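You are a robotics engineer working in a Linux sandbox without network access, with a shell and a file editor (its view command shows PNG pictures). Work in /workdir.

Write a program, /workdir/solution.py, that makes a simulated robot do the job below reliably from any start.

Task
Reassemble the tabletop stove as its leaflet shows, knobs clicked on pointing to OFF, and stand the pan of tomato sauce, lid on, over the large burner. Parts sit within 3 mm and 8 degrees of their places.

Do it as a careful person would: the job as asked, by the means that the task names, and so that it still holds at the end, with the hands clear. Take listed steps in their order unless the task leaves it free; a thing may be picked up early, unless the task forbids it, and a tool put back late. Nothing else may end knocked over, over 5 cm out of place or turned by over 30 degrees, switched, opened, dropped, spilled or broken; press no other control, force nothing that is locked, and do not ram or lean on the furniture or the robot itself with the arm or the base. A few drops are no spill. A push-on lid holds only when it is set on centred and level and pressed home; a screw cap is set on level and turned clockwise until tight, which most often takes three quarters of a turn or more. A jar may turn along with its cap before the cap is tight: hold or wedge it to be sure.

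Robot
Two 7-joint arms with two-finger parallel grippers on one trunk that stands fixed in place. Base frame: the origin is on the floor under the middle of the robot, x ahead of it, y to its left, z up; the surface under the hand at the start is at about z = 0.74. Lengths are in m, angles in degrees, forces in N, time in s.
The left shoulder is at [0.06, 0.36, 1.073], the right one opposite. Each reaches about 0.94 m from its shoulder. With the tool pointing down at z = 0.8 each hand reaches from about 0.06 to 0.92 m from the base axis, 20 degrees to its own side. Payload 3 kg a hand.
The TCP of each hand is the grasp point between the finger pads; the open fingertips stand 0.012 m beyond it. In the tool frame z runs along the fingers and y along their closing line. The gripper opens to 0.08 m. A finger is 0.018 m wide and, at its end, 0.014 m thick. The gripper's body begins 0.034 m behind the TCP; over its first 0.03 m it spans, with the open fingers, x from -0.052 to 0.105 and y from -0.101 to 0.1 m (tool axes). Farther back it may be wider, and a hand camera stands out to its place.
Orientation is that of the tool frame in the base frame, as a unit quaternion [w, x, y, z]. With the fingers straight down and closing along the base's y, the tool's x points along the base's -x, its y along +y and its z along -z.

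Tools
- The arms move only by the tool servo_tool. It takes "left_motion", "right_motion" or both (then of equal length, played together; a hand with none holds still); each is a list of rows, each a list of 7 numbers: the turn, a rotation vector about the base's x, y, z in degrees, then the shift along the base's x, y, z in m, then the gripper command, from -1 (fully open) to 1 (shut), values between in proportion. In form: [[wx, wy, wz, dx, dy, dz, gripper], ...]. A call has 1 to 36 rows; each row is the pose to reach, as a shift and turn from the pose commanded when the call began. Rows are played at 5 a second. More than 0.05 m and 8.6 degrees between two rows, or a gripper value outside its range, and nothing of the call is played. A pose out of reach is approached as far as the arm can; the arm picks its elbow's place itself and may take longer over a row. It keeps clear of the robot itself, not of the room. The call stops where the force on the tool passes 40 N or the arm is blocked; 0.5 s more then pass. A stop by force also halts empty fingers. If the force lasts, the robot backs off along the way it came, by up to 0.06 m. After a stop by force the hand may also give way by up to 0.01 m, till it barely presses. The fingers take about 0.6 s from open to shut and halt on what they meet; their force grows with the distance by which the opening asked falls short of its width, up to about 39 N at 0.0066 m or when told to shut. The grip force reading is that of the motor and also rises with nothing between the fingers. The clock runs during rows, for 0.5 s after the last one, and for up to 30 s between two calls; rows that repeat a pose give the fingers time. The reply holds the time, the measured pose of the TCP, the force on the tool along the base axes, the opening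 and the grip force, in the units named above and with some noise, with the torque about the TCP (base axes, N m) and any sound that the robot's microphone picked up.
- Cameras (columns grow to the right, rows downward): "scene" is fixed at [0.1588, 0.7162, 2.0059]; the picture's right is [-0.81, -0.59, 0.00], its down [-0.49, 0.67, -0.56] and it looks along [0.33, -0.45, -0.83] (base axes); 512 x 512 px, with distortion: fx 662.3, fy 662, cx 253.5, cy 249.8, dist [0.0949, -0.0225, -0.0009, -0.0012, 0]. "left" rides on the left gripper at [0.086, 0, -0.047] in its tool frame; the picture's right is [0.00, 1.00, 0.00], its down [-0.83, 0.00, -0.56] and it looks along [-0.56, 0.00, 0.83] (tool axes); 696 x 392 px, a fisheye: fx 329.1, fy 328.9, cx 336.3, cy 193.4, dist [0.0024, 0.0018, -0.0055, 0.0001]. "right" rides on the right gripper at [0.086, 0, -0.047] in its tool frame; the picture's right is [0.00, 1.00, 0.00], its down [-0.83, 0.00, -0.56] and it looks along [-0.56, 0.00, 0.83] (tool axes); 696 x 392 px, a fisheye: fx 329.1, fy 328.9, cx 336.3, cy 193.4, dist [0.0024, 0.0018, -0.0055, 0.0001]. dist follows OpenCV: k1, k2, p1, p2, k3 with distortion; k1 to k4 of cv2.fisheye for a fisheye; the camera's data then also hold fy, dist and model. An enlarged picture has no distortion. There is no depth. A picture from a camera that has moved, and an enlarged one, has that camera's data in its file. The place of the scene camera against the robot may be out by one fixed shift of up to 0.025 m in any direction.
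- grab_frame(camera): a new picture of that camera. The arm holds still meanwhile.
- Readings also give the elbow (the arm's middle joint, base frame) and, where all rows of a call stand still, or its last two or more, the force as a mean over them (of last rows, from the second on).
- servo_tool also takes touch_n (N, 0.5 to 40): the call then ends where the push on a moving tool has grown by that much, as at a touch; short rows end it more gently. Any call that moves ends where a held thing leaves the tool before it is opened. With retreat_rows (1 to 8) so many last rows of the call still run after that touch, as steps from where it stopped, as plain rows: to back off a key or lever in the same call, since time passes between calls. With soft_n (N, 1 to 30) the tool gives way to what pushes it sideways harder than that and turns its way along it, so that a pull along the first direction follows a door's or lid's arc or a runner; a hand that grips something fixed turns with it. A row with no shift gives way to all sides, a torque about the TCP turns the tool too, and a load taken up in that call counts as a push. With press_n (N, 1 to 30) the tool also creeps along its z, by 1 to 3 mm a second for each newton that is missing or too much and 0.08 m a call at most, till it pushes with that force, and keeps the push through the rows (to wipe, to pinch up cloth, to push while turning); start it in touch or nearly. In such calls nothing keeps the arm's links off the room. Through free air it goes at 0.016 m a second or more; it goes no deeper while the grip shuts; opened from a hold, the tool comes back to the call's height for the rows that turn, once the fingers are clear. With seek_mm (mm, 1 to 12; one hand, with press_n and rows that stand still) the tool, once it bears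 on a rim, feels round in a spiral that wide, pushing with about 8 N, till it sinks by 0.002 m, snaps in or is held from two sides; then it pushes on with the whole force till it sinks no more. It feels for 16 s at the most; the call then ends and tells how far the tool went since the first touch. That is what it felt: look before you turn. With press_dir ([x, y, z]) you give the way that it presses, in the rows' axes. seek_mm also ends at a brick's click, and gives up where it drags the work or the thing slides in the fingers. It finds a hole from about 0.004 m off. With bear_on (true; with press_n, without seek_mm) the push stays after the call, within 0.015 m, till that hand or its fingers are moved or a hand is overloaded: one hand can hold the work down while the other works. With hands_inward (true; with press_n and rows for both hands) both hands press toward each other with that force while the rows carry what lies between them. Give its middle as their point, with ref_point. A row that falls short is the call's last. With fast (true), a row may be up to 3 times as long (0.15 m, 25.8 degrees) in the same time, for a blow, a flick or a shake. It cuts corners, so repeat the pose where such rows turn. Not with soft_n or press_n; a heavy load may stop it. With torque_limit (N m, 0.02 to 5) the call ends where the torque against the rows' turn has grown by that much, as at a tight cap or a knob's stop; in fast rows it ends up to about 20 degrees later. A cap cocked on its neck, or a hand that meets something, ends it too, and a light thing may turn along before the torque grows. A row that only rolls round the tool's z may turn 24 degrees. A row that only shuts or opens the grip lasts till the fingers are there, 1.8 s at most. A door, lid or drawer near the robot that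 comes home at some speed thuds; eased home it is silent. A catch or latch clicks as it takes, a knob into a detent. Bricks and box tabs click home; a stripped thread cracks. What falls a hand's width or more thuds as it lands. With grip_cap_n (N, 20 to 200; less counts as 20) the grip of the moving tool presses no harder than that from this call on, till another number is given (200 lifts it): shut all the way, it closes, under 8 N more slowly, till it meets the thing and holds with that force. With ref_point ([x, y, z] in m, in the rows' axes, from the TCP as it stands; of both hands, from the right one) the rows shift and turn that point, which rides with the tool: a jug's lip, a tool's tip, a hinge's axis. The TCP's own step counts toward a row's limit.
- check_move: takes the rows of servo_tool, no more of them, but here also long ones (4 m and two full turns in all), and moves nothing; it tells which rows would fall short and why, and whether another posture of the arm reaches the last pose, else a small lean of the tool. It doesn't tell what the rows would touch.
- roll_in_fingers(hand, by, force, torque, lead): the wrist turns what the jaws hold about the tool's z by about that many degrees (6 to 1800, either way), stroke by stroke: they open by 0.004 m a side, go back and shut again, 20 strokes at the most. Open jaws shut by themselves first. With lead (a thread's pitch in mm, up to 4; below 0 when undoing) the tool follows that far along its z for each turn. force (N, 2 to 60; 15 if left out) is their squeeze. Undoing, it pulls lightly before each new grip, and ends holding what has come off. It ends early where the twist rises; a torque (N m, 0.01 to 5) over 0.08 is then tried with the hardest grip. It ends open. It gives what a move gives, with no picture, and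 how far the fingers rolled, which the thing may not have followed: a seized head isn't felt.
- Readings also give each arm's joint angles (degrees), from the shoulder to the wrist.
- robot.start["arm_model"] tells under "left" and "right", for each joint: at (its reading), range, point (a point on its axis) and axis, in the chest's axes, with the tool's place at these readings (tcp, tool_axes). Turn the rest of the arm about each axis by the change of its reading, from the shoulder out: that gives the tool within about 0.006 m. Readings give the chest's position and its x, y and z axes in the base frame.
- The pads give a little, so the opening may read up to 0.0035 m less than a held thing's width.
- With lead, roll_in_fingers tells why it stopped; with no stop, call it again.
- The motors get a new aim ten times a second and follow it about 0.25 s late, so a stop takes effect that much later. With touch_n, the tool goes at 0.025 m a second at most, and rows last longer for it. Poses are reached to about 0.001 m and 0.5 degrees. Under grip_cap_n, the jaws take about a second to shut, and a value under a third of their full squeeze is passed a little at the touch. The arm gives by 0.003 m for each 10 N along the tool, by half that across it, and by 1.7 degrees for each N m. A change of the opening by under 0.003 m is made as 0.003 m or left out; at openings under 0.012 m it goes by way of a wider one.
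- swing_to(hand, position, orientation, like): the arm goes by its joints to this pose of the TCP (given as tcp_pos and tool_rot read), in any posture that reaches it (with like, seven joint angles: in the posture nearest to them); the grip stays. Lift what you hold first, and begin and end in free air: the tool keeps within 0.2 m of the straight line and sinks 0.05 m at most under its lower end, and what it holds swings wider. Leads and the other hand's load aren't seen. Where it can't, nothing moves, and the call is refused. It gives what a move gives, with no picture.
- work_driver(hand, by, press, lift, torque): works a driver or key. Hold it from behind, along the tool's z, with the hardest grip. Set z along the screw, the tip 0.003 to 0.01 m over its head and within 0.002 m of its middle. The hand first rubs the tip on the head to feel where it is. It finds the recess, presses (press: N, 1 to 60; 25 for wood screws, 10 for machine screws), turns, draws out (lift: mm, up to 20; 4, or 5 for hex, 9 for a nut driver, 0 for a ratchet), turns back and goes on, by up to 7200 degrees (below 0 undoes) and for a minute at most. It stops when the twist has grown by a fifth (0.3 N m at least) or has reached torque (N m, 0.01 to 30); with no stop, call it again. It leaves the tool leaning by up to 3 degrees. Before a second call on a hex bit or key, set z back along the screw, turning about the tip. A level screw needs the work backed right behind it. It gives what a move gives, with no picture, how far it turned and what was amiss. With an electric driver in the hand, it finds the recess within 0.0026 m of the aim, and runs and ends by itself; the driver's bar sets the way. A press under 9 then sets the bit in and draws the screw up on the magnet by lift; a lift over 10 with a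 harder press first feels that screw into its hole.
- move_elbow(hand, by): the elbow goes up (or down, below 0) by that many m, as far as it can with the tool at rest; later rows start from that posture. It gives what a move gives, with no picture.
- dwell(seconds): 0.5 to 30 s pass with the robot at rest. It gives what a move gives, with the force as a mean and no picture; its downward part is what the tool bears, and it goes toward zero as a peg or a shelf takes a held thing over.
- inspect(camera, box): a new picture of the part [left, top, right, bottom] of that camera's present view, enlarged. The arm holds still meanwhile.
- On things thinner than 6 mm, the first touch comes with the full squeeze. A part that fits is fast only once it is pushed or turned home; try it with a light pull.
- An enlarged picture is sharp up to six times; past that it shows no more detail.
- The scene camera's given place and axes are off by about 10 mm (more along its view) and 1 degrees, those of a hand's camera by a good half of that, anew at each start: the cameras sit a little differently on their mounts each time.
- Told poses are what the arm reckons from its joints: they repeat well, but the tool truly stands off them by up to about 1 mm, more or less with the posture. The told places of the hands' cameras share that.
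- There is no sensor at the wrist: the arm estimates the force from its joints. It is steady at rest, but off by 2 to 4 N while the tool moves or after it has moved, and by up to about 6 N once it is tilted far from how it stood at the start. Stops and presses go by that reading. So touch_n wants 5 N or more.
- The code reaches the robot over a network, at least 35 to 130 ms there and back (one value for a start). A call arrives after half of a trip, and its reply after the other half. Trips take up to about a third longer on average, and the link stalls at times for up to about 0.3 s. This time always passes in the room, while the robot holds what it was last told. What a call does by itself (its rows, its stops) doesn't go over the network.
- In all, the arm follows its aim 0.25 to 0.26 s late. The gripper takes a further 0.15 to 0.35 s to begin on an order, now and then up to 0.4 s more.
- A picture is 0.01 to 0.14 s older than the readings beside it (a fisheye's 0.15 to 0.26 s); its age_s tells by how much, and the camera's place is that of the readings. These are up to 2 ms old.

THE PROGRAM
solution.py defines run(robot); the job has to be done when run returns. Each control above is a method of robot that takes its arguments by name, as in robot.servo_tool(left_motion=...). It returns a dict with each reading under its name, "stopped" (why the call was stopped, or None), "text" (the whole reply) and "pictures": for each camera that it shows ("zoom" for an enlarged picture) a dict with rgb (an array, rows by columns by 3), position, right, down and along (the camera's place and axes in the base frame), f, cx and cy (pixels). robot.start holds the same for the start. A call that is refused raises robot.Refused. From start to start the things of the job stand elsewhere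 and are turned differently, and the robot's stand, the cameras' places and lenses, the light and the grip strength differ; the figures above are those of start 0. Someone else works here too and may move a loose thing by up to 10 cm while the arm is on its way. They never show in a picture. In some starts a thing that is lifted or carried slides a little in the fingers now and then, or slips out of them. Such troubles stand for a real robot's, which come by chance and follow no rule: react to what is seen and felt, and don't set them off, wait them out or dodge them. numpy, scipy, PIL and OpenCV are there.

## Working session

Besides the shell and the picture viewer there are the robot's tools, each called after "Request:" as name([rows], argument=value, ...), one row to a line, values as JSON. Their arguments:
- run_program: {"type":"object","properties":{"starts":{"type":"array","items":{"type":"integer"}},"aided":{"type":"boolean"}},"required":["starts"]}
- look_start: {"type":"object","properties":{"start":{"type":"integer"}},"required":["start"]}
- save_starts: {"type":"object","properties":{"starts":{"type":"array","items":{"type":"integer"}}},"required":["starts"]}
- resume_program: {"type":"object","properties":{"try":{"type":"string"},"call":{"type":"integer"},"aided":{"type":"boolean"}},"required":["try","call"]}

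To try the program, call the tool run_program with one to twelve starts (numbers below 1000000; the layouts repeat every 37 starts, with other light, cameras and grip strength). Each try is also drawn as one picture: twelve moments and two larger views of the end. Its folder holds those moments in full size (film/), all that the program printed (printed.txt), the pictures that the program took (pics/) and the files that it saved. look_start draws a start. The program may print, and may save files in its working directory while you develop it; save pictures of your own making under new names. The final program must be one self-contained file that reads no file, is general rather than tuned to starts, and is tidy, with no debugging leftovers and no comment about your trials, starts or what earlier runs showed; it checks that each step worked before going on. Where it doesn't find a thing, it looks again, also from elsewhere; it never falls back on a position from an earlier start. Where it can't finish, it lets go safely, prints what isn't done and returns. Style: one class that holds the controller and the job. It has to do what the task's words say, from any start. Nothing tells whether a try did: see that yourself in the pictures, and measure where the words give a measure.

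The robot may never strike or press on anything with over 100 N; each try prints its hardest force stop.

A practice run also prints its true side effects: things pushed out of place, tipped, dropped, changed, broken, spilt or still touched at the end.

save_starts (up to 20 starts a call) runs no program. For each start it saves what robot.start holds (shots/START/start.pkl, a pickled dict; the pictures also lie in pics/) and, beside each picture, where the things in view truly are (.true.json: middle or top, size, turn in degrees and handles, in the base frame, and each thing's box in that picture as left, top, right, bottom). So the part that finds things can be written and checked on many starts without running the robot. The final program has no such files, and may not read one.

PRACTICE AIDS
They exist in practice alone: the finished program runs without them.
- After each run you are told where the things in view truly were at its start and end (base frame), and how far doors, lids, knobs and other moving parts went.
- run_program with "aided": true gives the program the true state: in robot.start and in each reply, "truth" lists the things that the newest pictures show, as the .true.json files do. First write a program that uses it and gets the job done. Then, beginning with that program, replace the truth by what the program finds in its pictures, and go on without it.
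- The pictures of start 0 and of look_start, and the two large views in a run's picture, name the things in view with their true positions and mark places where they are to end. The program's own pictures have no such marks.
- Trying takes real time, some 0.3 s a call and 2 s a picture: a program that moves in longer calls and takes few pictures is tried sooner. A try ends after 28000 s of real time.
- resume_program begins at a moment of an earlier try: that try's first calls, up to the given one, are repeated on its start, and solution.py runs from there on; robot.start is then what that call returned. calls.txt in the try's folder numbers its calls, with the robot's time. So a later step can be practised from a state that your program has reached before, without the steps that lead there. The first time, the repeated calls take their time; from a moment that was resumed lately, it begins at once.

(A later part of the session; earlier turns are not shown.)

```bash
cd /workdir; cat src/d_find.py src/e_plan.py; cat dev/logwrap.py
```

```text
# ---------------------------------------------------------------- finding things

COLOURS = ("grey", "dark", "pale", "brass", "red")

# What gives each kind away from above: a ring of a colour, with its height and radii in mm, and the least score.
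LOOKS = {"tube": ("brass", 14, 0, 6, 0.25), "knob": ("dark", 11, 0, 16, 0.25), "stand": ("dark", 4, 53, 61, 0.18),
         "pan": ("red", 21, 0, 62, 0.12), "lid": ("grey", 7, 62, 72, 0.35),
         **{f"{size} crown": ("pale", 14, 8, r, 0.17) for size, (r, _) in SIZES.items()},
         **{f"{size} cap": ("dark", 8, 0, r, 0.35) for size, (r, _) in SIZES.items()}}
SYMMETRY = {"knob": 360, "stand": 90, "pan": 360, **{f"{size} crown": 360 for size in SIZES}}  # the others are round


def colours(values, wood):
    """From 0 to 1, how much of each colour a picture's values have, against those of the bare table."""
    bright, warm, red = np.moveaxis(values - wood, -1, 0)
    grey, dim, red = ramp(-warm, 0.15, 0.4), ramp(-bright, 0.35, 0.65), ramp(red, 0.35, 0.6)
    return dict(zip(COLOURS, (grey, grey * dim, grey * (1 - dim), ramp(warm, 0.12, 0.4) * (1 - red), red)))


def top_view(view, height, corner, shape, cell, shapes=()):
    """The picture laid out on a level plane, x down its rows, and how well it shows each place there."""
    points = np.dstack([*(np.reshape(corner, (2, 1, 1)) + cell * np.indices(shape)), np.full(shape, height)])
    hidden = np.zeros(view.image.shape[:2], np.uint8)
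    for solids, pose, rim in [*((*shape, 7) for shape in shapes), (view.fingers, view.hand, 41)]:
        own = np.zeros_like(hidden)
        for solid in solids:
            cv2.fillConvexPoly(own, cv2.convexHull(project(view, apply(pose, edges([solid])[0])).astype(np.int32)), 1)
        hidden |= cv2.dilate(own, np.ones((rim, rim)))
    pixels = project(view, points).astype(np.float32)
    shown = in_picture(view, pixels) & (cv2.remap(hidden, pixels[..., 0], pixels[..., 1], cv2.INTER_NEAREST) == 0)
    steepness = unit(view.camera[:3, 3] - points)[..., 2]
    values = sample(view, points, 0.5 * cell / pixel_size(view, np.r_[view.camera[:2, 3], height]))
    return values, (shown * (steepness > 0.35) * steepness ** 4).astype(np.float32)


def spot_stove(view):
    """The likeliest pose of the stove in a view: a pale top with three dark burners on the wood."""
    cell, corner, height = 5 * MM, np.array([0.2, -0.65]), TABLE + STOVE_HEIGHT
    image, shown = top_view(view, height, corner, (160, 230), cell)
    image[shown == 0] = np.median(image[shown > 0], 0)
    grid = np.dstack([*(np.indices((111, 111)) - 55) * cell, np.zeros((111, 111))])
    best = Record(score=-1)
    for yaw in np.arange(-45, 46, 3):
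        x, y, _ = np.moveaxis(apply(frame(yaw=-yaw), grid), -1, 0) / MM
        beyond = np.maximum(abs(x) - 105, abs(y) - 220)
        burner = np.min([np.hypot(x - BURNER_X, y - at) for _, at in SIZES.values()], 0)
        patterns = [(1, beyond > 0, beyond < 35), (0, np.digitize(burner, (23, 52)), beyond < -5)]
        score = sum(cv2.matchTemplate(np.ascontiguousarray(image[..., channel]), pattern.astype(np.float32),
                                      cv2.TM_CCOEFF_NORMED, mask=mask.astype(np.float32)).clip(-1, 1)
                    for channel, pattern, mask in patterns)
        peak = np.unravel_index(np.nan_to_num(score, nan=-1).argmax(), score.shape)
        if score[peak] > best.score:
            best = Record(score=score[peak], pose=frame(*corner + cell * np.add(peak, 55), height, yaw))
    return best.pose


def table_colours(view, height, shapes):
    """Maps of the colours that a view shows at a height over the table, and of how well it shows them."""
    values, shown = top_view(view, TABLE + height, MAP_CORNER, MAP_SHAPE, CELL, shapes)
    seen = values[shown > 0]
    counts, bins = np.histogram(seen[:, 1], np.arange(0.5, 1.5, 0.05))
    wood = np.median(seen[abs(seen[:, 1] - bins[counts.argmax()]) < 0.15], 0)
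    return colours(values, wood), shown


def hints(views, kind, shapes, count):
    """The places on the table that look most like a kind of part, with their scores from 0 to 1."""
    colour, height, inner, outer, _ = LOOKS[kind]
    maps = [table_colours(view, height * MM, shapes) for view in views]
    shown = sum(weights for _, weights in maps)
    likeness = sum(found[colour] * weights for found, weights in maps) / (shown + 1e-6)
    around = max(outer + 10, 36)
    cells = np.arange(-around, around + 1, CELL / MM)
    radius = np.hypot(cells[:, None], cells)
    score, found = np.zeros(MAP_SHAPE, np.float32), []
    for weight, low, high in ((1, inner, outer), (-2, outer + 2, around), (-0.7, inner - 10, inner - 2)):
        kernel = ((low <= radius) & (radius <= high)).astype(np.float32)
        kernel /= max(kernel.sum(), 1)
        score += weight * cv2.filter2D(likeness, -1, kernel) / np.maximum(cv2.filter2D(np.sign(shown), -1, kernel), 0.6)
    for _ in range(count):
        peak = np.unravel_index(score.argmax(), score.shape)
        if score[peak] > 0.2:
            found.append((score[peak], MAP_CORNER + CELL * np.array(peak)))
        cv2.circle(score, peak[::-1], int((outer + 6) * MM / CELL), 0, -1)
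    return found


def clutter(views, shapes):
    """A map of the heights of whatever else is on the table.

    Small things are taken to be low; large ones, like a leaflet, to lean back from their near edge.
    """
    maps = [table_colours(view, 4 * MM, shapes) for view in views]
    foreign = np.array([np.where(shown > 0, found["grey"] + found["brass"] + found["red"], np.nan) for found, shown in maps])
    y = MAP_CORNER[1] + CELL * np.arange(MAP_SHAPE[1])
    taken = np.uint8((np.fmin.reduce(foreign) > 0.5) & (y > COUNTER_Y + 0.03))
    taken = cv2.morphologyEx(taken, cv2.MORPH_OPEN, np.ones((3, 3)))
    large = cv2.morphologyEx(cv2.morphologyEx(taken, cv2.MORPH_CLOSE, np.ones((7, 7))), cv2.MORPH_OPEN, np.ones((25, 50)))
    depth = np.cumsum(np.maximum.accumulate(large), axis=0) * CELL
    return np.maximum(taken * CLUTTER_HEIGHT, np.minimum(depth * LEAFLET_SLOPE, LEAFLET_HEIGHT))


def settle(views, kind, pose, others, reach=8 * MM):
    """Fit a part that stands within reach of a pose, however it is turned."""
    solids = SHAPES[kind]
    round_part = [solid for solid in solids if solid.radius]
    pose = best_shift(views, round_part, pose, reach, others)
    if kind in SYMMETRY:
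        pose = fit(views, round_part, pose, others=others, reaches=(2.5, 1.5)).pose
        pose = best_turn(views, solids, pose, np.arange(0, SYMMETRY[kind], 2 if kind == "pan" else 5), others)
    return fit(views, solids, pose, others=others)


def best_views(views, point, shapes, count=3):
    """The nearest of the views that show a point."""
    def shows(view):
        eye = view.camera[:3, 3]
        return in_picture(view, project(view, point)) and all(
            first_hit(solids, apply(inv(pose), eye), apply(inv(pose), point[None]))[0] > norm(point - eye)
            for solids, pose in [(view.fingers, view.hand), *shapes])
    return sorted(filter(shows, views), key=lambda view: norm(point - view.camera[:3, 3]))[:count]


def strange_edges(view, point, shapes):
    """A map of the edges in a view that the known shapes do not explain, each as a vector of twice its angle."""
    scale = MM / pixel_size(view, point)
    down, right = np.gradient(2 * scale * cv2.GaussianBlur(view.image, (0, 0), 0.6 * scale), axis=(0, 1))
    field = np.dstack([(right ** 2 - down ** 2).sum(-1), (2 * right * down).sum(-1)])
    field = (field / (norm(field, axis=-1, keepdims=True) + 0.2 ** 2)).astype(np.float32)
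    for solids, pose in shapes:
        for pixel in project(view, outline(view, solids, pose)[0]).astype(int):
            cv2.circle(field, pixel.tolist(), int(1.8 * scale + 1), 0, -1)
    return field


def edge_match(views, fields, solids, poses):
    """For each pose, how well the edges of a shape line up with those in the fields."""
    points, tangents, _ = edges(solids)
    chosen = np.linspace(0, len(points) - 1, 64).astype(int)
    starts, ends = (apply(poses, points[chosen] + way * tangents[chosen]).astype(np.float32) for way in (0, MM))
    score = np.zeros(len(poses))
    for view, field in zip(views, fields):
        pixels = project(view, starts).astype(np.float32)
        x, y = np.moveaxis(unit(project(view, ends) - pixels), -1, 0)
        seen = cv2.remap(field, pixels[..., 0], pixels[..., 1], cv2.INTER_NEAREST)
        score += (seen[..., 0] * (y * y - x * x) - seen[..., 1] * 2 * x * y).mean(1)
    return score


def locate(views, kind, point, shapes, reach=0.13):
    """Fit a part that has come to rest within reach of a point, however it lies."""
    solids, random = SHAPES[kind], np.random.default_rng(0)
    heights, points = np.maximum(footprints(shapes), TABLE), skin(solids, 0.015)
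    edges_seen = [strange_edges(view, point, shapes) for view in views]

    def fields(blur):
        return [cv2.GaussianBlur(field, (0, 0), blur / pixel_size(view, point)) for view, field in zip(views, edges_seen)]

    def dropped(count, tilt):
        x, y = point[:2, None] + random.uniform(-reach, reach, (2, count))
        poses = frame(x, y, 0, random.uniform(0, 360, count), random.normal(0, tilt, count)) @ frame(yaw=random.uniform(0, 360, count))
        placed = apply(poses, points)
        poses[:, 2, 3] = (heights_under(heights, placed) - placed[..., 2]).max(1)
        return poses[np.argsort(-edge_match(views, coarse, solids, poses))[:40]]

    coarse = fields(2.5 * MM)
    poses = np.vstack([dropped(10000, tilt) for tilt in (0, 10, 15, 20, 30, 40, 60, 90)])
    size = np.ptp(points, axis=0).max() / 2
    for step in np.array([4, 3, 2.5, 2, 1.5, 1.2, 1, 0.8]) * MM:
        shakes = random.normal(0, step, (6, len(poses), 30)) * np.r_[0, np.ones(29)]
        tries = poses[:, None] @ frame(*shakes[:3], *np.degrees(shakes[3:] / size))
        score = edge_match(views, fields(0.6 * step), solids, tries.reshape(-1, 4, 4)).reshape(-1, 30)
        poses = tries[np.arange(len(poses)), score.argmax(1)][np.argsort(-score.max(1))[:int(0.7 * len(poses))]]
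    fits = []
    for pose in poses[:8]:
        others = [shape for shape in shapes if shape[0] is STOVE or norm((shape[1] - pose)[:3, 3]) < 0.15]
        pose = fit(views, [solid for solid in solids if solid.radius], pose, ANYHOW, others).pose
        pose = best_turn(views, solids, pose, np.arange(0, SYMMETRY.get(kind, 1), 5), others)
        fits.append(fit(views, solids, pose, ANYHOW, others))
    return max(fits, key=lambda found: found.found * (found.points > 100))


# ---------------------------------------------------------------- choosing grips

HOVER = 0.07
FINGER_PLAY = 8 * MM  # how much wider than a part the fingers come down
FROM_TIP = frame(-9 * MM, 0, 12 * MM)  # the hand's frame as seen from the fingertips' lower edge when it leans
LITTLE_CARE = 0.25
PITCHES = (-8, -4, 0, 4, 8, 12, 16, 20, 25, 30, 35, 40)


def grips(width, low, yaws=(0,), cost=0.0, pitches=PITCHES, at=(0, 0), stiff=1.0, lead=0):
    """Ways to hold a part: the hand's poses in the part's frame, and what each costs.

    The fingers close on a width at a spot given by radius and bearing, their lowest corner low above
    the part's underside. The stiffer the grip, the less the hand likes to lean; when it does, it
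    bears on the part up to lead nearer to that corner. These lengths are in mm.
    """
    yaw, pitch = (np.ravel(values) for values in np.meshgrid(yaws, pitches))
    lean = np.sin(np.radians(pitch))
    tip = frame(at[0] * MM, 0, (low + (9 - lead * abs(lean)) * abs(lean)) * MM, yaw, pitch)
    return Record(width=width * MM, poses=frame(yaw=at[1]) @ tip @ frame(-lead * MM * lean, 0, 12 * MM),
                  cost=cost + stiff * ((pitch - 3) / 25) ** 2)


def crown_grips(r):
    """Best is a grip that shows the fork to the camera, and none may pinch the fork itself."""
    beside = np.arange(-50, 51, 10)
    return [grips(2 * r, 2, beside), grips(2 * r, 2, beside + 180, cost=6), grips(2 * r, 7, np.arange(0, 360, 10), cost=12),
            grips(2 * r, 1.5, np.arange(125, 236, 5), cost=10, pitches=(28, 31, 34, 37), lead=-6)]


GRIPS = {
    "tube": [grips(14, 14.5, lead=10)],
    **{f"{size} crown": crown_grips(r) for size, (r, _) in SIZES.items()},
    **{f"{size} cap": [grips(2 * r, 1.5, stiff=2, lead=10), grips(2 * r, 4, cost=8)] for size, (r, _) in SIZES.items()},
    "knob": [grips(11.2, 15.2, (0, 180)), grips(28.5, 15.2, (-90, 90), cost=3)],
    "stand": [grips(6, 40.5, (180,), at=(40, 45)), grips(6, 40.5, cost=0.5, pitches=(*PITCHES, 50, 60, 70), at=(40, 45))],
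    "pan": [grips(20, 16, pitches=(33,), at=(92, 0), stiff=0)],
    "lid": [grips(27.5, 23)],
}


def effort(hand, poses, width, maps):
    """What it costs to have the open hand at these poses, infinite where it cannot be, and its yaw there."""
    arm, lifted = posture(hand, poses), posture(hand, raised(poses, HOVER))
    slack = np.minimum(arm.slack, lifted.slack)
    able = (slack > 0) & (abs(arm.yaw - lifted.yaw) < 1)
    able[able] = clearance(maps, frame(*arm.wrist[able].T), skin([ring(45, (-45, 0))], 0.02)) > 0
    corners = skin(hand_shape(width + FINGER_PLAY), 0.02)
    able[able] = (apply(poses[able], corners)[..., 2] > TABLE - 1.5 * MM + 6 * MM * (corners[:, 2] > 0.03)).all(1)
    room = clearance(maps, poses[able], skin(hand_shape(width + FINGER_PLAY), 4 * MM))
    sight = clearance(maps, poses[able], np.linspace(MOUNT[:3, 3], (-0.035, 0, 0.01), 12))
    cost = np.full(slack.shape, np.inf)
    cost[able] = np.where(room > 0, 3 * MM / (room + 1e-9), np.inf) + 1.5 * (sight == 0)
    return cost + np.maximum(2 - slack, 0) ** 2 / 3, arm.yaw


def load_points(kind, hold, gap):
    """Points that cover a hand and the part that it holds."""
    return np.vstack([skin(hand_shape(gap), 6 * MM), apply(hold, skin(SHAPES[kind], 6 * MM))])


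def plan_carry(kind, origin, target, maps, care=1.0):
    """The best way to take a part from one pose to another in one grip: the hand and its two poses.

    The less care the target calls for, the less it matters how good the grip is.
    """
    turns = frame(yaw=np.arange(0, 360, SYMMETRY.get(kind, 10)))
    options = []
    for hand, ways in product(HANDS, GRIPS[kind]):
        takes, puts = (pose @ turns @ ways.poses[:, None] for pose in (origin, target))
        (take, take_yaw), (put, put_yaw) = (effort(hand, poses, ways.width, maps) for poses in (takes, puts))
        cost = care * ways.cost[:, None, None] + take[:, :, None] + put[:, None] + abs(take_yaw[:, :, None] - put_yaw[:, None]) / 200
        cost += norm(target[:3, 3] - origin[:3, 3])
        for way, i, j in zip(*np.unravel_index(np.argsort(cost, None)[:4], cost.shape)):
            options.append(Record(cost=cost[way, i, j], hand=hand, width=ways.width, take=takes[way, i], put=puts[way, j],
                                  origin=origin, target=target, turn=turns[j] @ inv(turns[i])))
    for option in sorted((option for option in options if option.cost < np.inf), key=lambda option: option.cost):
        ends = [stance_for(option.hand, raised(pose, 0.03)) for pose in (option.take, option.put)]
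        if best_route(option.hand, *ends, maps, load_points(kind, inv(option.take) @ origin, option.width)).reachable:
            return option
    return Record(cost=np.inf)


def free_spots(kind, yaws, origin, maps, *others):
    """Poses in which a part can stand for a while: at its origin, at some spots on the table, and at the other spots given."""
    def roomy(poses):
        return poses[clearance(maps, raised(poses, 0.013), skin(SHAPES[kind], 6 * MM)) == MARGINS[-1]]

    grid = frame(*np.meshgrid(np.arange(0.4, 0.8, 0.02), np.arange(-0.5, 0.45, 0.02)), TABLE, yaws[0]).reshape(-1, 4, 4)
    spots, handy = [np.r_[origin[:2, 3], TABLE]], (0.42, origin[1, 3] / 2, TABLE)
    for spot in sorted(roomy(grid)[:, :3, 3], key=lambda spot: norm(spot - handy)):
        if len(spots) < 6 and norm(spots - spot, axis=1).min() > 0.12:
            spots.append(spot)
    return roomy(np.array([frame(*spot, yaw) for spot in [*spots, *others] for yaw in yaws]))


def plan_stopover(kind, origin, target, spots, maps):
    """The best carry to one of the spots from where one more carry gets the part to its target."""
    best = Record(cost=np.inf)
    for spot in spots:
        second = plan_carry(kind, spot, target, maps)
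        if second.cost < best.cost:
            first = plan_carry(kind, origin, spot, maps, LITTLE_CARE)
            if first.cost + second.cost < best.cost:
                best = Record(**{**vars(first), "cost": first.cost + second.cost})
    return best


def best_push(poses, cost, results, maps):
    """The best of the runs of poses that shut fingers could follow, with the hand for it and its result."""
    options = []
    for hand in HANDS:
        own, yaw = effort(hand, poses, -FINGER_PLAY, maps)
        own = np.where(abs(np.diff(yaw)).max(1) < 90, own.max(1) + cost, np.inf)
        options.append(Record(cost=own.min(), hand=hand, poses=poses[own.argmin()], result=results[own.argmin()]))
    return min(options, key=lambda option: option.cost)


def plan_swing(pan, turn, maps, maps_with_pan):
    """The best way to push the pan's handle round by an angle."""
    side = np.sign(turn)
    radius, slant, pitch = (np.ravel(values) for values in np.meshgrid(
        np.arange(90, 165, 10) * MM, np.arange(-50, 51, 10), np.arange(1, 41, 3)))
    # The fingers' lowest edge passes 8 mm under the handle's top, 4 mm clear of its side.
    clear = (13 + 14 * abs(np.sin(np.radians(slant))) + 8 * np.tan(np.radians(pitch))) * MM
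    ways = frame(radius, -side * clear, 33 * MM, side * 90 + slant, pitch) @ FROM_TIP
    poses = pan @ frame(yaw=np.linspace(0, turn + 2 * side, 6)) @ ways[:, None]
    cost = 15 * (0.16 - radius) + abs(slant) / 40 + pitch / 50
    cost[clearance(maps_with_pan, raised(poses[:, 0], 8 * MM), skin(hand_shape(0), 4 * MM)) == 0] = np.inf
    return best_push(poses, cost, [pan @ frame(yaw=turn)] * len(poses), maps)


def plan_draw(pan, maps):
    """The best way to draw the pan nearer, the fingers hooked just inside its rim and well above the sauce."""
    bearings = np.arange(120, 241, 15)
    toward = frame(*pan[:3, 3], bearings)
    poses = toward[:, None] @ frame(np.linspace(45, 100, 6) * MM, 0, 35 * MM, 0, 20) @ FROM_TIP
    results = toward @ frame(39 * MM) @ inv(toward) @ pan
    free = clearance(maps, results, skin(SHAPES["pan"], 6 * MM)) > 0
    return best_push(poses, np.where(free, abs(bearings - 180) / 60, np.inf), results, maps)


def plan_push(pan, maps, maps_with_pan):
    """The way to push the pan so that a hand can take it by its handle, if it needs that and there is one."""
    turns, (ways,) = np.arange(-60, 61, 3), GRIPS["pan"]
    poses = pan @ frame(yaw=turns) @ ways.poses[0]
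    cost = np.min([effort(hand, poses, ways.width, maps)[0] for hand in HANDS], 0) + abs(turns) / 60 + 0.8 * (turns != 0)
    best = turns[cost.argmin()] if cost.min() < np.inf else 0
    plans = [plan_swing(pan, turn, maps, maps_with_pan) for turn in (best, 0.7 * best, 0.4 * best) if abs(turn) >= 3]
    if cost[turns == 0] == np.inf:
        plans.append(plan_draw(pan, maps))
    return next((plan for plan in plans if plan.cost < np.inf), None)


# ---- development only: log of the calls
_run = run
np.set_printoptions(suppress=True, precision=3, linewidth=200, legacy="1.25")
def show(p): return np.r_[p[:3,3]*1000,np.degrees(np.arctan2(p[1,0],p[0,0])),tilt_of(p)].round(1)
_calls = []
def log(*a):
    with open("dbg.txt", "a") as f: print(f"[{len(_calls)}]", *a, file=f)
def dump(job, views, kind, point):
    import pickle
    things=[(t.kind,t.pose) for t in [job.stove,*job.parts] if t.pose is not None]
    V=[{k:v for k,v in vars(w).items() if k not in("image","blurred","rgb")} for w in views]
    calls=[i+1 for i,c in enumerate(_calls) if c[0]=="inspect"][-len(views):]
    pickle.dump(dict(views=V,calls=calls,kind=kind,point=point,things=things),open(f"loc_{len(_calls)}_{kind.replace(' ','')}.pkl","wb"))
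DROPS = {}
def run(robot):
    import pickle, traceback
    log = _calls
    import random
    rnd = random.Random(int(robot.start["left_tcp_pos"][0]*1e4)+int(robot.start["right_tcp_pos"][1]*1e4)); state = dict(held=None, drop=False, count=0)
    def inject(name, kw):
        held = job.held
        if name != "servo_tool" or not held or "touch_n" in kw: return None
        if state["held"] is not held:
            state.update(held=held, drop=rnd.random() < DROPS.get(held.part.kind.split()[-1], 0))
        key = [k for k in kw if k.endswith("_motion")][0]; rows = kw[key]
        if not state["drop"] or np.hypot(*rows[-1][3:5]) < 0.08 or tilt_of(held.origin) > 4 or held.origin[2,3] > TABLE+0.004: return None
        state["drop"] = False
        k = rnd.randrange(1, len(rows)); opened = max(-1, 1 - 2 * (held.gap + 0.012) / OPEN)
        r = dict(robot.servo_tool(**{key: rows[:k] + [row[:6] + [opened] for row in (rows[k:] + rows[-1:] * 4)[:4]]}))
        r["stopped"] = "INJECTED: the held thing left the tool"
        return r
    class Logged:
        start = robot.start
        Refused = robot.Refused
        def __getattr__(self, name):
            def call(**kw):
                try:
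                    r = inject(name, kw) or getattr(robot, name)(**kw)
                except robot.Refused as e:
                    log.append((name, kw, {"refused": str(e)})); raise
                s = dict(r)
                s["pictures"] = {c: {k: v for k, v in p.items() if k != "rgb"} for c, p in r.get("pictures", {}).items()}
                log.append((name, kw, s))
                return r
            return call
    try:
        job = StoveJob(Logged()); job.run()
    except Exception:
        import traceback
        with open('dbg.txt','a') as f: traceback.print_exc(file=f)
        print(traceback.format_exc()[-300:])
    finally:
        pickle.dump((robot.start, log), open("log.pkl", "wb"))
```

```bash
cd /workdir; for r in 101 102 106; do echo == $r; grep -E "TROUBLE|located|still|clear|Trace|INJ|->|CHECK" runs/017_start$r/dbg.txt | cut -c1-150 | awk 'NR<=75'; done
```

```text
== 101
[40] 94s tube [781.7  54.8 740.    0.    0. ] -> place left [-140.    4.    0.] [   0.608    0.021    0.821 -134.301    4.       0.   ] 1.2
[58]    CHECK tube [0.5 0.4 0.1] [-0.1  0.  -0. ] 0.91 61
[58] 148s tube [801.1  96.9 740.   -0.    0. ] -> place left [-160.    4.    0.] [   0.622   -0.123    0.821 -164.285    4.018   -0.004] 1.3
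[76]    CHECK tube [ 0.3 -0.1  0.3] [-0.1  0.4 -0. ] 0.83 61
[76] 173s tube [808.3   4.2 740.    0.    0. ] -> place left [-160.   25.    0.] [  0.636  -0.267   0.823 155.667  25.014  -0.006] 2.3
[79] TROUBLE something has been moved
[84] 182s tube [808.3   4.2 740.    0.    0. ] -> place left [-160.   25.    0.] [  0.636  -0.267   0.823 155.667  25.014  -0.006] 2.3
[101]    CHECK tube [ 0.3 -0.2  0.2] [ 0.2 -0.8 -0. ] 0.81 61
[101] 207s large crown [727.5 339.8 740.    7.7   0. ] -> place left [28.  4.  0.] [ 0.61   0.021  0.821 25.528  4.009 -0.009] 1.3
[110] TROUBLE the large crown slipped out of the fingers
[119] located large crown [732.7 331.  740.    2.8   0.5] 0.66 1045
[119]    still large crown False [-0.  -0.  -0.1] 0.4 0.66 1045
[119]    still small crown False [0.4 0.1 0. ] 1.0 0.71 777
[119]    still stand False [-0.3 -0.6 -0.1] 0.3 0.84 1066
[119] 245s large crown [732.7 331.  740.    2.8   0. ] -> place left [-17.   4.   0.] [  0.61    0.021   0.821 -14.472   4.001  -0.013] 1.3
[136]    CHECK large crown [ 0.8 -0.1 -0. ] [0.  0.1 0.3] 0.65 315
[136] 302s small crown [827.5 361.2 740.   46.3   0. ] -> stopover left [16. -0.  0.] [  0.42    0.18    0.754 -24.243  -0.      0.   ] 2.4
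[153] 352s small crown [420.4 179.7 740.    5.8   0. ] -> place right [-4.  4.  0.] [ 0.638 -0.268  0.821 -4.243  4.     0.003] 1.4
[184]    CHECK small crown [ 0.6  1.1 -0. ] [-0.2  0.1  2.4] 0.62 234
[184] 402s medium crown [927.4 325.5 740.  -67.7   0. ] -> stopover left [142.  40.   0.] [  0.419   0.272   0.757 -99.414  40.      0.   ] 6.5
[195] TROUBLE the medium crown slipped out of the fingers
[204] located medium crown [ 710.4  299.7  740.3 -166.9    0.2] 0.73 901
[204]    still medium crown False [ 0.  -0.   0.2] 0.2 0.73 901
[204]    still stand False [-0.2 -0.7  0.2] 0.1 0.94 933
[204] 468s medium crown [ 710.4  299.7  740.  -166.9    0. ] -> place left [-177.   -0.    0.] [ 0.623 -0.124  0.82  -4.414 -0.003 -0.003] 2.2
[212] TROUBLE the medium crown slipped out of the fingers
[222] located medium crown [667.6  88.2 790.3 -80.2   0.2] 0.7 907
[222]    still tube True [-0.2  0.1  0.4] 0.5 0.85 107
[222]    still large crown True [-0.4 -0.   0.5] 0.6 0.82 819
[222]    still medium crown False [-0. -0. -0.] 0.0 0.7 907
[222]    still stand False [-1.2  0.1  0.3] 0.1 0.93 1341
[222] clear medium crown [667.6  88.2 790.3 -80.2   0.2] 10 1.9
[222] 530s medium crown [667.6  88.2 790.3 -80.2   0.2] -> away left [-90.  -0.  -0.] [  0.42    0.16    0.754 -90.21   -0.      0.   ] 1.9
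[229] TROUBLE the medium crown slipped out of the fingers
[239] located medium crown [565.7 119.  740.5 -57.7   0.3] 0.76 877
[239]    still tube True [-0.2  0.4  0.1] 0.1 0.89 94
[239]    still large crown True [-0.1  0.6  0.4] 0.3 0.78 930
[239]    still medium crown False [-0.   0.   0.5] 0.3 0.76 877
[239]    still stand False [-1.   0.5  0.6] 0.1 0.93 1326
[239] 594s medium crown [565.7 119.  740.  -57.7   0. ] -> stopover left [-88.  -0.   0.] [  0.42    0.18    0.759 -24.414  -0.      0.   ] 5.7
[254] 651s medium crown [420.2 179.6 740.    5.6   0. ] -> place right [56.  4.  0.] [ 0.623 -0.123  0.82  55.586  4.001 -0.004] 1.3
[263] TROUBLE the medium crown slipped out of the fingers
[272] located medium crown [420.  178.6 740.3   3.4   0.3] 0.73 894
[272]    still medium crown False [-0.   0.   0.3] 0.3 0.73 894
[272] 687s medium crown [420.  178.6 740.    3.4   0. ] -> place left [-7. -0.  0.] [ 0.623 -0.124  0.82  -4.414 -0.003 -0.003] 1.3
[282] TROUBLE the medium crown slipped out of the fingers
[291] located medium crown [568.2 -58.5 789.9   1.2   0.1] 0.6 883
[291]    still tube True [-0.6  0.5  0.1] 0.1 0.88 111
[291]    still tube True [-0.5  0.  -0.5] 0.4 0.87 183
[291]    still large crown True [-0.5  0.6  0.1] 0.2 0.79 926
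[291]    still medium crown False [ 0. -0. -0.] 0.0 0.6 883
[291] clear medium crown [568.2 -58.5 789.9   1.2   0.1] 10 2.3
[291] 748s medium crown [568.2 -58.5 789.9   1.2   0.1] -> away left [ 1. -8.  0.] [ 0.418 -0.26   0.755  1.159 -8.     0.   ] 2.3
[307] 807s medium crown [ 420.5 -260.4  740.     1.2    0. ] -> place left [-9.  4.  0.] [ 0.624 -0.124  0.82  -4.414  3.997 -0.003] 1.2
[324]    CHECK medium crown [ 0.5 -0.6 -0.1] [0.2 0.2 0.3] 0.61 275
[324] 833s large cap [ 773.9 -135.4  740.    -0.     0. ] -> place right [30.  4.  0.] [ 0.609  0.021  0.835 35.917  4.056  0.074] 1.3
[345]    CHECK large cap [ 0.1 -0.2  0.2] [-0.3  0.2 -0. ] 0.96 105
[345] 871s medium cap [ 768.9 -226.7  740.    -0.     0. ] -> place right [-10.   8.   0.] [  0.623  -0.124   0.836 -24.143   8.264   0.024] 1.4
[354] TROUBLE the medium cap slipped out of the fingers
[363] located medium cap [ 622.6 -124.6  829.5 -141.2    1. ] 0.41 272
[363]    still tube True [-0.3  0.3  0.3] 0.1 0.1 117
[363]    still tube True [-0.   0.4 -0.1] 0.9 0.86 109
[363]    still medium crown False [ 0.1 -0.2  0.5] 1.0 0.4 865
[363]    still small crown True [ 0.  -0.   0.2] 0.1 0.76 678
[363] located tube [697.6 -92.4 782.1  13.9  55.6] 0.2 148
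[363] located medium crown [ 822.4 -200.5  755.4 -159.    39.5] 0.32 629
[363] located medium cap [ 622.6 -124.4  821.1  -23.4    0.1] 0.9 271
[388] located tube [ 859.3 -173.   741.4  128.8   64.7] 0.5 245
[388] located medium crown [ 839.2 -191.6  753.  -112.2   69.3] 0.35 629
[388]    still tube True [0.6 0.9 0.1] 0.7 0.9 110
[388]    still small crown True [ 0.7 -0.2  0.5] 0.1 0.8 639
[388]    still medium cap False [ 0.4 -0.1 -0. ] 0.4 0.94 236
[388]    still small cap False [-0.9  0.1  0.6] 0.3 0.96 222
[394] located tube [ 630.7 -156.   833.  -120.6   33.8] 0.41 243
[394] located medium crown [ 639.4 -160.8  844.1 -162.7   30.9] 0.41 711
== 102
[40] 94s tube [774.   42.3 740.   -0.    0. ] -> place left [-130.    4.    0.] [   0.652    0.047    0.821 -127.472    4.       0.   ] 1.3
[58]    CHECK tube [ 0.4 -0.3  0.1] [-0.   0.1 -0. ] 0.87 62
[58] 147s tube [774.3   7.8 740.    0.    0. ] -> place left [170.   8.   0.] [  0.658  -0.098   0.822 172.52    8.014   0.017] 1.2
[66] TROUBLE the tube slipped out of the fingers
[75] located tube [ 773.3   10.1  740.1 -138.6    0.4] 0.88 243
[75]    still tube False [-0.   0.   0.1] 0.4 0.88 243
[75]    still tube True [-0.2 -0.  -0.1] 0.2 0.89 191
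[75]    still tube False [-0.7 -1.3  0. ] 0.2 0.87 243
[75]    still large cap False [-0.5 -1.2 -0.2] 0.5 0.96 317
[75] 177s tube [ 773.3   10.1  740.  -138.6    0. ] -> place left [171.   8.   0.] [  0.658  -0.098   0.822 172.52    8.014   0.017] 1.2
[98]    CHECK tube [0.2 0.5 0.1] [ 0.3  0.2 -0. ] 0.88 61
[98] 220s tube [837.8 -14.1 740.    0.    0. ] -> place left [150.  25.   0.] [  0.664  -0.242   0.824 152.474  25.047   0.023] 3.2
[120]    CHECK tube [ 0.7 -0.6  0.2] [-0.5 -0.5 -0. ] 0.83 61
[120] 249s large crown [728.9 282.9 740.   -3.8   0. ] -> place left [-4.  4.  0.] [ 0.653  0.047  0.821  2.443  3.985 -0.054] 1.2
[140]    CHECK large crown [-0.1 -0.8 -0.2] [0.1 0.  0.2] 0.69 314
[140] 287s medium crown [870.4 330.8 740.  -49.3   0. ] -> place left [-49.  -8.   0.] [ 0.657 -0.098  0.822  2.579 -8.019 -0.052] 3.4
[167]    CHECK medium crown [1.3 0.3 0. ] [-0.  -0.   1.7] 0.68 271
[167] 326s small crown [780.2 364.2 740.   73.5   0. ] -> stopover left [63. -0.  0.] [ 0.42   0.06   0.754 -7.436 -0.     0.   ] 2.5
[183] 376s small crown [420.6  59.8 740.    2.7   0. ] -> place right [33. -0.  0.] [ 0.665 -0.243  0.82  32.564  0.026 -0.064] 1.3
[203]    CHECK small crown [-0.9  1.4  0.1] [0.2 0.  0.6] 0.62 231
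[203] 412s small cap [ 816.8 -262.   740.    -0.     0. ] -> place right [20.  4.  0.] [ 0.664 -0.24   0.836 33.275  3.93   0.101] 1.3
[213] TROUBLE the small cap slipped out of the fingers
[223] located small cap [ 854.2 -219.2  757.3   96.4   45.8] 0.6 225
[223]    still tube True [-0.9  0.7  0.6] 0.4 0.14 109
[223]    still small crown False [-0.2  0.2 -0.7] 0.9 0.41 743
[223]    still medium cap False [-0.5  0.2 -0.3] 0.9 0.94 256
[223]    still small cap False [ 0.  0. -0.] 0.0 0.6 226
[223] located tube [ 835.  -291.1  733.   179.9   42. ] 0.33 243
[248] located tube [ 857.6 -269.7  764.3  -15.4   67. ] 0.42 183
[248]    still tube True [ 1.1  0.5 -0.5] 0.4 0.85 82
[248]    still medium crown True [ 0.6  0.1 -0.3] 0.2 0.78 720
[248]    still small crown False [-0.3  0.  -0.4] 1.3 0.39 726
[248]    still large cap False [-0.4 -0.  -0.5] 1.1 0.94 332
[248]    still medium cap False [-0.5 -0.1 -0.4] 1.2 0.92 270
[248]    still small cap False [0.6 0.1 0.1] 0.3 0.51 229
[248] located tube [ 862.  -271.1  753.2 -128.4   68.5] 0.45 244
[248] located small crown [ 852.6 -164.5  745.9  163.7   68.3] 0.44 393
[254] located tube [ 816.3 -576.6  783.3   24.6   42.9] 0.42 245
[254] located small crown [ 816.6 -550.6  776.6  123.2   50.7] 0.4 458
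[254]    still pan False [ 0.1  0.5 -0.1] 0.2 0.76 1178
[254]    still lid False [-0.1  0.5  0.2] 0.2 0.83 799
[261] located tube [ 656.9 -240.2  813.3 -106.3   41.1] 0.38 213
[261] located small crown [ 653.1 -128.6  840.8   37.9   27.3] 0.43 512
[261]    still knob False [-0.4 -0.1  0.1] 0.1 0.93 329
[268] located tube [ 569.6 -340.8  767.9  179.3   42.2] 0.38 207
[268] located small crown [ 486.2 -377.6  748.3  -92.6   67. ] 0.35 375
[268]    still knob False [-0.4  0.2 -0. ] 0.6 0.92 326
[268]    still knob False [-0.4  0.3  0. ] 0.4 0.93 322
[268]    still knob False [-0.1 -0.1 -0.1] 0.5 0.94 327
[268]    still lid False [-0.1  0.1  0.4] 0.2 0.84 738
[275] located tube [ 870.9   19.8  745.  -133.    47. ] 0.51 243
[275] located small crown [873.3 -21.3 747.8 137.1  47.5] 0.49 521
[275]    still tube True [ 1.2 -0.4  0.1] 0.3 0.95 37
[275]    still tube True [ 1.6 -0.8  0.4] 1.0 0.84 137
[275]    still large crown True [ 1.1 -1.   0.3] 0.1 0.8 925
[275]    still medium crown True [ 0.8 -1.1 -0.1] 0.3 0.86 489
[275]    still large cap False [-0.4 -1.2 -0. ] 0.6 0.96 320
[281] located tube [525.2 -44.3 791.3 -84.3  78. ] 0.38 210
[281] located small crown [505.6 -98.3 791.  130.1  62. ] 0.31 472
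[281]    still tube True [ 1.4 -1.1  0.3] 0.8 0.89 124
[281]    still large crown True [ 1.1 -0.9  0.6] 0.3 0.79 938
[287] located tube [701.5 145.2 770.2 158.8  40.9] 0.44 217
[287] located small crown [695.3 139.5 740.6  66.7  48.9] 0.45 453
[287]    still stand False [ 0.5 -0.1  0.8] 0.2 0.93 1389
[293] located tube [ 577.1  138.5  767.4 -172.    40.9] 0.48 208
[293] located small crown [584.2 137.5 745.1 134.1  48.2] 0.45 449
[293]    still stand False [-0.1  0.1  0.3] 0.2 0.95 1121
[293]    still stand False [0.1 0.1 0.4] 0.1 0.95 1319
[293] TROUBLE cannot find the tube and the small crown
[317] located tube [ 581.2  242.5  793.1 -177.9   49.1] 0.47 234
[317] located small crown [590.5 364.  807.9 -61.9 137.4] 0.48 490
[317]    still stand False [ 0.2  0.3 -0.1] 0.1 0.94 1196
[317]    still stand False [0.  0.2 0.2] 0.1 0.95 1306
[323] located tube [ 525.7  -76.3  786.9 -130.7   64.2] 0.32 186
[323] located small crown [514.3 -60.2 797.6 -89.7 114.9] 0.32 501
== 106
[40] 95s tube [804.3  64.9 740.    0.    0. ] -> place left [-30.  -4.   0.] [  0.671   0.021   0.821 -29.2    -4.      0.   ] 1.6
[59]    CHECK tube [ 0.1 -0.4 -0.1] [0.2 0.3 0. ] 0.87 61
[59] 151s tube [827.3  35.1 740.    0.    0. ] -> place left [-170.   25.    0.] [   0.672   -0.124    0.823 -169.202   25.03    -0.004] 2.6
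[78]    CHECK tube [0.5 0.5 0.2] [ 0.  -0.2 -0. ] 0.81 61
[78] 181s tube [791.1 -17.6 740.    0.    0. ] -> place right [160.  12.   0.] [ 0.675 -0.269  0.822 40.758 11.979 -0.012] 2.2
[98]    CHECK tube [ 0.6  0.1 -0. ] [-0.1 -0.5  0. ] 0.89 61
[98] 221s large crown [711.2 381.3 740.   -9.8   0. ] -> place left [40.  4.  0.] [ 0.671  0.022  0.821 50.813  3.962 -0.018] 1.3
[108] TROUBLE the large crown slipped out of the fingers
[117] located large crown [698.1 272.7 745.8  -4.3  10.1] 0.79 1009
[117]    still large crown False [-0.  0. -0.] 0.0 0.79 1009
[117]    still stand False [-0.3  0.1  0.7] 0.1 0.91 1212
[117]    still stand False [ 0.3 -0.6  1.1] 0.1 0.92 990
[117] clear large crown [698.1 272.7 745.8  -4.3  10.1] 10 1.5
[117] 256s large crown [698.1 272.7 745.8  -4.3  10.1] -> away left [ 15.  12. -10.] [ 0.422 -0.099  0.756 15.142 12.     0.   ] 1.5
[133] 316s large crown [ 419.9 -100.4  740.    -5.     0. ] -> place right [45. -0.  0.] [ 0.671  0.021  0.82  50.813 -0.038 -0.018] 1.2
[152]    CHECK large crown [-0.1  0.3 -0. ] [-0.  -0.  -0.6] 0.65 315
[152] 352s medium crown [919.4 267.8 740.  -65.8   0. ] -> stopover left [164.  25.   0.] [  0.421  -0.105   0.757 -84.205  25.      0.   ] 5.7
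[170] 421s medium crown [ 420.4 -100.4  740.    45.6    0. ] -> place left [36. -0.  0.] [ 0.673 -0.123  0.82  -9.205 -0.033  0.031] 1.4
[179] TROUBLE the medium crown slipped out of the fingers
[188] located medium crown [ 510.6 -127.3  740.6   -4.     0.4] 0.75 677
[188]    still tube True [-0.1 -0.5  0.2] 0.4 0.9 95
[188]    still tube True [-0.2 -0.3 -0.3] 1.1 0.83 183
[188]    still large crown True [ 0.1 -0.7  0. ] 0.4 0.78 869
[188]    still medium crown False [-0.  -0.   0.6] 0.3 0.76 679
[188] 456s medium crown [ 510.6 -127.3  740.    -4.     0. ] -> place left [ 6. -8.  0.] [ 0.671 -0.124  0.821 10.795 -8.042  0.018] 2.4
[208]    CHECK medium crown [ 0.7 -0.6  0. ] [-0.   0.1  0.2] 0.66 274
[208] 513s small crown [822.1 400.1 740.   84.7   0. ] -> stopover left [95. -0.  0.] [ 0.42   0.08   0.754 55.887 -0.     0.   ] 2.6
[217] TROUBLE the small crown slipped out of the fingers
[226] located small crown [446.3 100.  740.4  48.    0.5] 0.73 755
[226]    still small crown False [0.  0.  0.4] 0.4 0.73 755
[226]    still stand False [ 0.8 -0.1  0.3] 0.2 0.91 1383
[226] 566s small crown [446.3 100.  740.   48.    0. ] -> place right [28. -0.  0.] [  0.675  -0.27    0.82  -19.113  -0.035   0.031] 1.6
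[236] TROUBLE the small crown slipped out of the fingers
[245] located small crown [ 660.  -244.7  802.     6.2   23.2] 0.79 739
[245]    still tube True [0.2 0.5 0.2] 0.1 0.89 180
[245]    still tube True [-0.1  0.4  0.6] 0.9 0.84 113
[245]    still medium crown True [0.2 0.4 0.4] 0.3 0.79 802
[245]    still small crown False [-0.  0. -0.] 0.0 0.79 739
[245] clear small crown [ 660.  -244.7  802.     6.2   23.2] 10 3.7
[245] 630s small crown [ 660.  -244.7  802.     6.2   23.2] -> away right [134.  39.   3.] [  0.418   0.122   0.756 131.835  16.      0.   ] 3.7
[261] 685s small crown [419.9 119.9 740.    1.6   0. ] -> place right [-18.  -0.   0.] [  0.675  -0.27    0.82  -19.113  -0.035   0.031] 1.4
[278]    CHECK small crown [-0.  -0.5  0.1] [0.1 0.  0.1] 0.64 228
[278] 718s small cap [ 792.8 -313.7  740.    -0.     0. ] -> place right [150.  -8.   0.] [  0.675  -0.27    0.836 140.92   -8.031  -0.104] 2.1
[297]    CHECK small cap [ 0.5 -0.6  0.1] [-0.3 -0.7  0. ] 0.92 74
[297] 749s medium cap [ 803.9 -237.3  740.    -0.     0. ] -> place right [-10.   4.   0.] [  0.674  -0.124   0.835 -19.025   4.059  -0.038] 2.8
[306] TROUBLE the medium cap slipped out of the fingers
[315] located medium cap [ 839.5 -188.   763.3   91.5   40.9] 0.57 304
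[315]    still tube True [ 0. -0.  0.] 0.0 0.0 0
[315]    still tube True [-0.   0.2  0. ] 0.0 0.13 107
[315]    still medium crown False [ 0.  -0.2  0. ] 0.8 0.42 852
[315]    still small crown True [ 0.1 -0.1 -0. ] 2.2 0.8 195
[315]    still large cap False [-0.5 -0.1 -0.1] 0.7 0.93 289
[315]    still medium cap False [ 0.   0.1 -0. ] 0.0 0.57 304
[315]    still small cap True [-0.1 -0.2 -0.6] 0.8 0.92 223
[315] located tube [ 866.8 -245.4  747.2  -75.4   30.4] 0.52 207
[342] located tube [ 857.5 -229.4  745.3  -36.7   58.7] 0.45 243
[342]    still tube True [ 0. -0.  0.] 0.0 0.0 0
[342]    still medium crown False [0.2 0.3 0. ] 0.4 0.44 842
[342]    still small crown True [ 0.1  0.3 -0.1] 2.1 0.8 198
[342]    still large cap False [-0.1  0.5 -0.1] 0.7 0.97 271
[342]    still medium cap False [ 0.5 -1.8  1.8] 3.4 0.5 293
[342]    still small cap True [ 0.   0.3 -0.7] 0.3 0.94 223
[342] located tube [ 862.1 -287.   737.4  -64.7   58.3] 0.46 246
[342] located medium cap [ 840.4 -195.5  763.8  115.8   46.3] 0.57 304
[350] located tube [862.6 -30.6 741.5 -47.7  63.6] 0.55 245
[350]    still tube True [ 0.2 -0.   0.5] 0.5 0.83 123
[350]    still tube False [-0.   0.3  0.1] 0.2 0.55 245
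[350]    still large crown True [ 0.5 -0.1  0.3] 0.2 0.73 916
[350]    still medium crown False [ 0.4 -0.2 -0.7] 1.8 0.66 408
[350]    still large cap False [0.1 0.2 0. ] 1.1 0.94 305
[350] clear medium crown [ 673.7 -124.2  806.2    1.     0.1] 10 1.0
[350] 897s medium crown [ 673.7 -124.2  806.2    1.     0.1] -> away right [-9. 20. -0.] [ 0.424 -0.061  0.756 -9.025 20.     0.   ] 1.0
[355] TROUBLE something has been moved
[364] located medium crown [ 768.7 -135.5  800.4  -87.3   72.1] 0.34 734
[364]    still tube True [ 0. -0.  0.] 0.0 0.0 0
```

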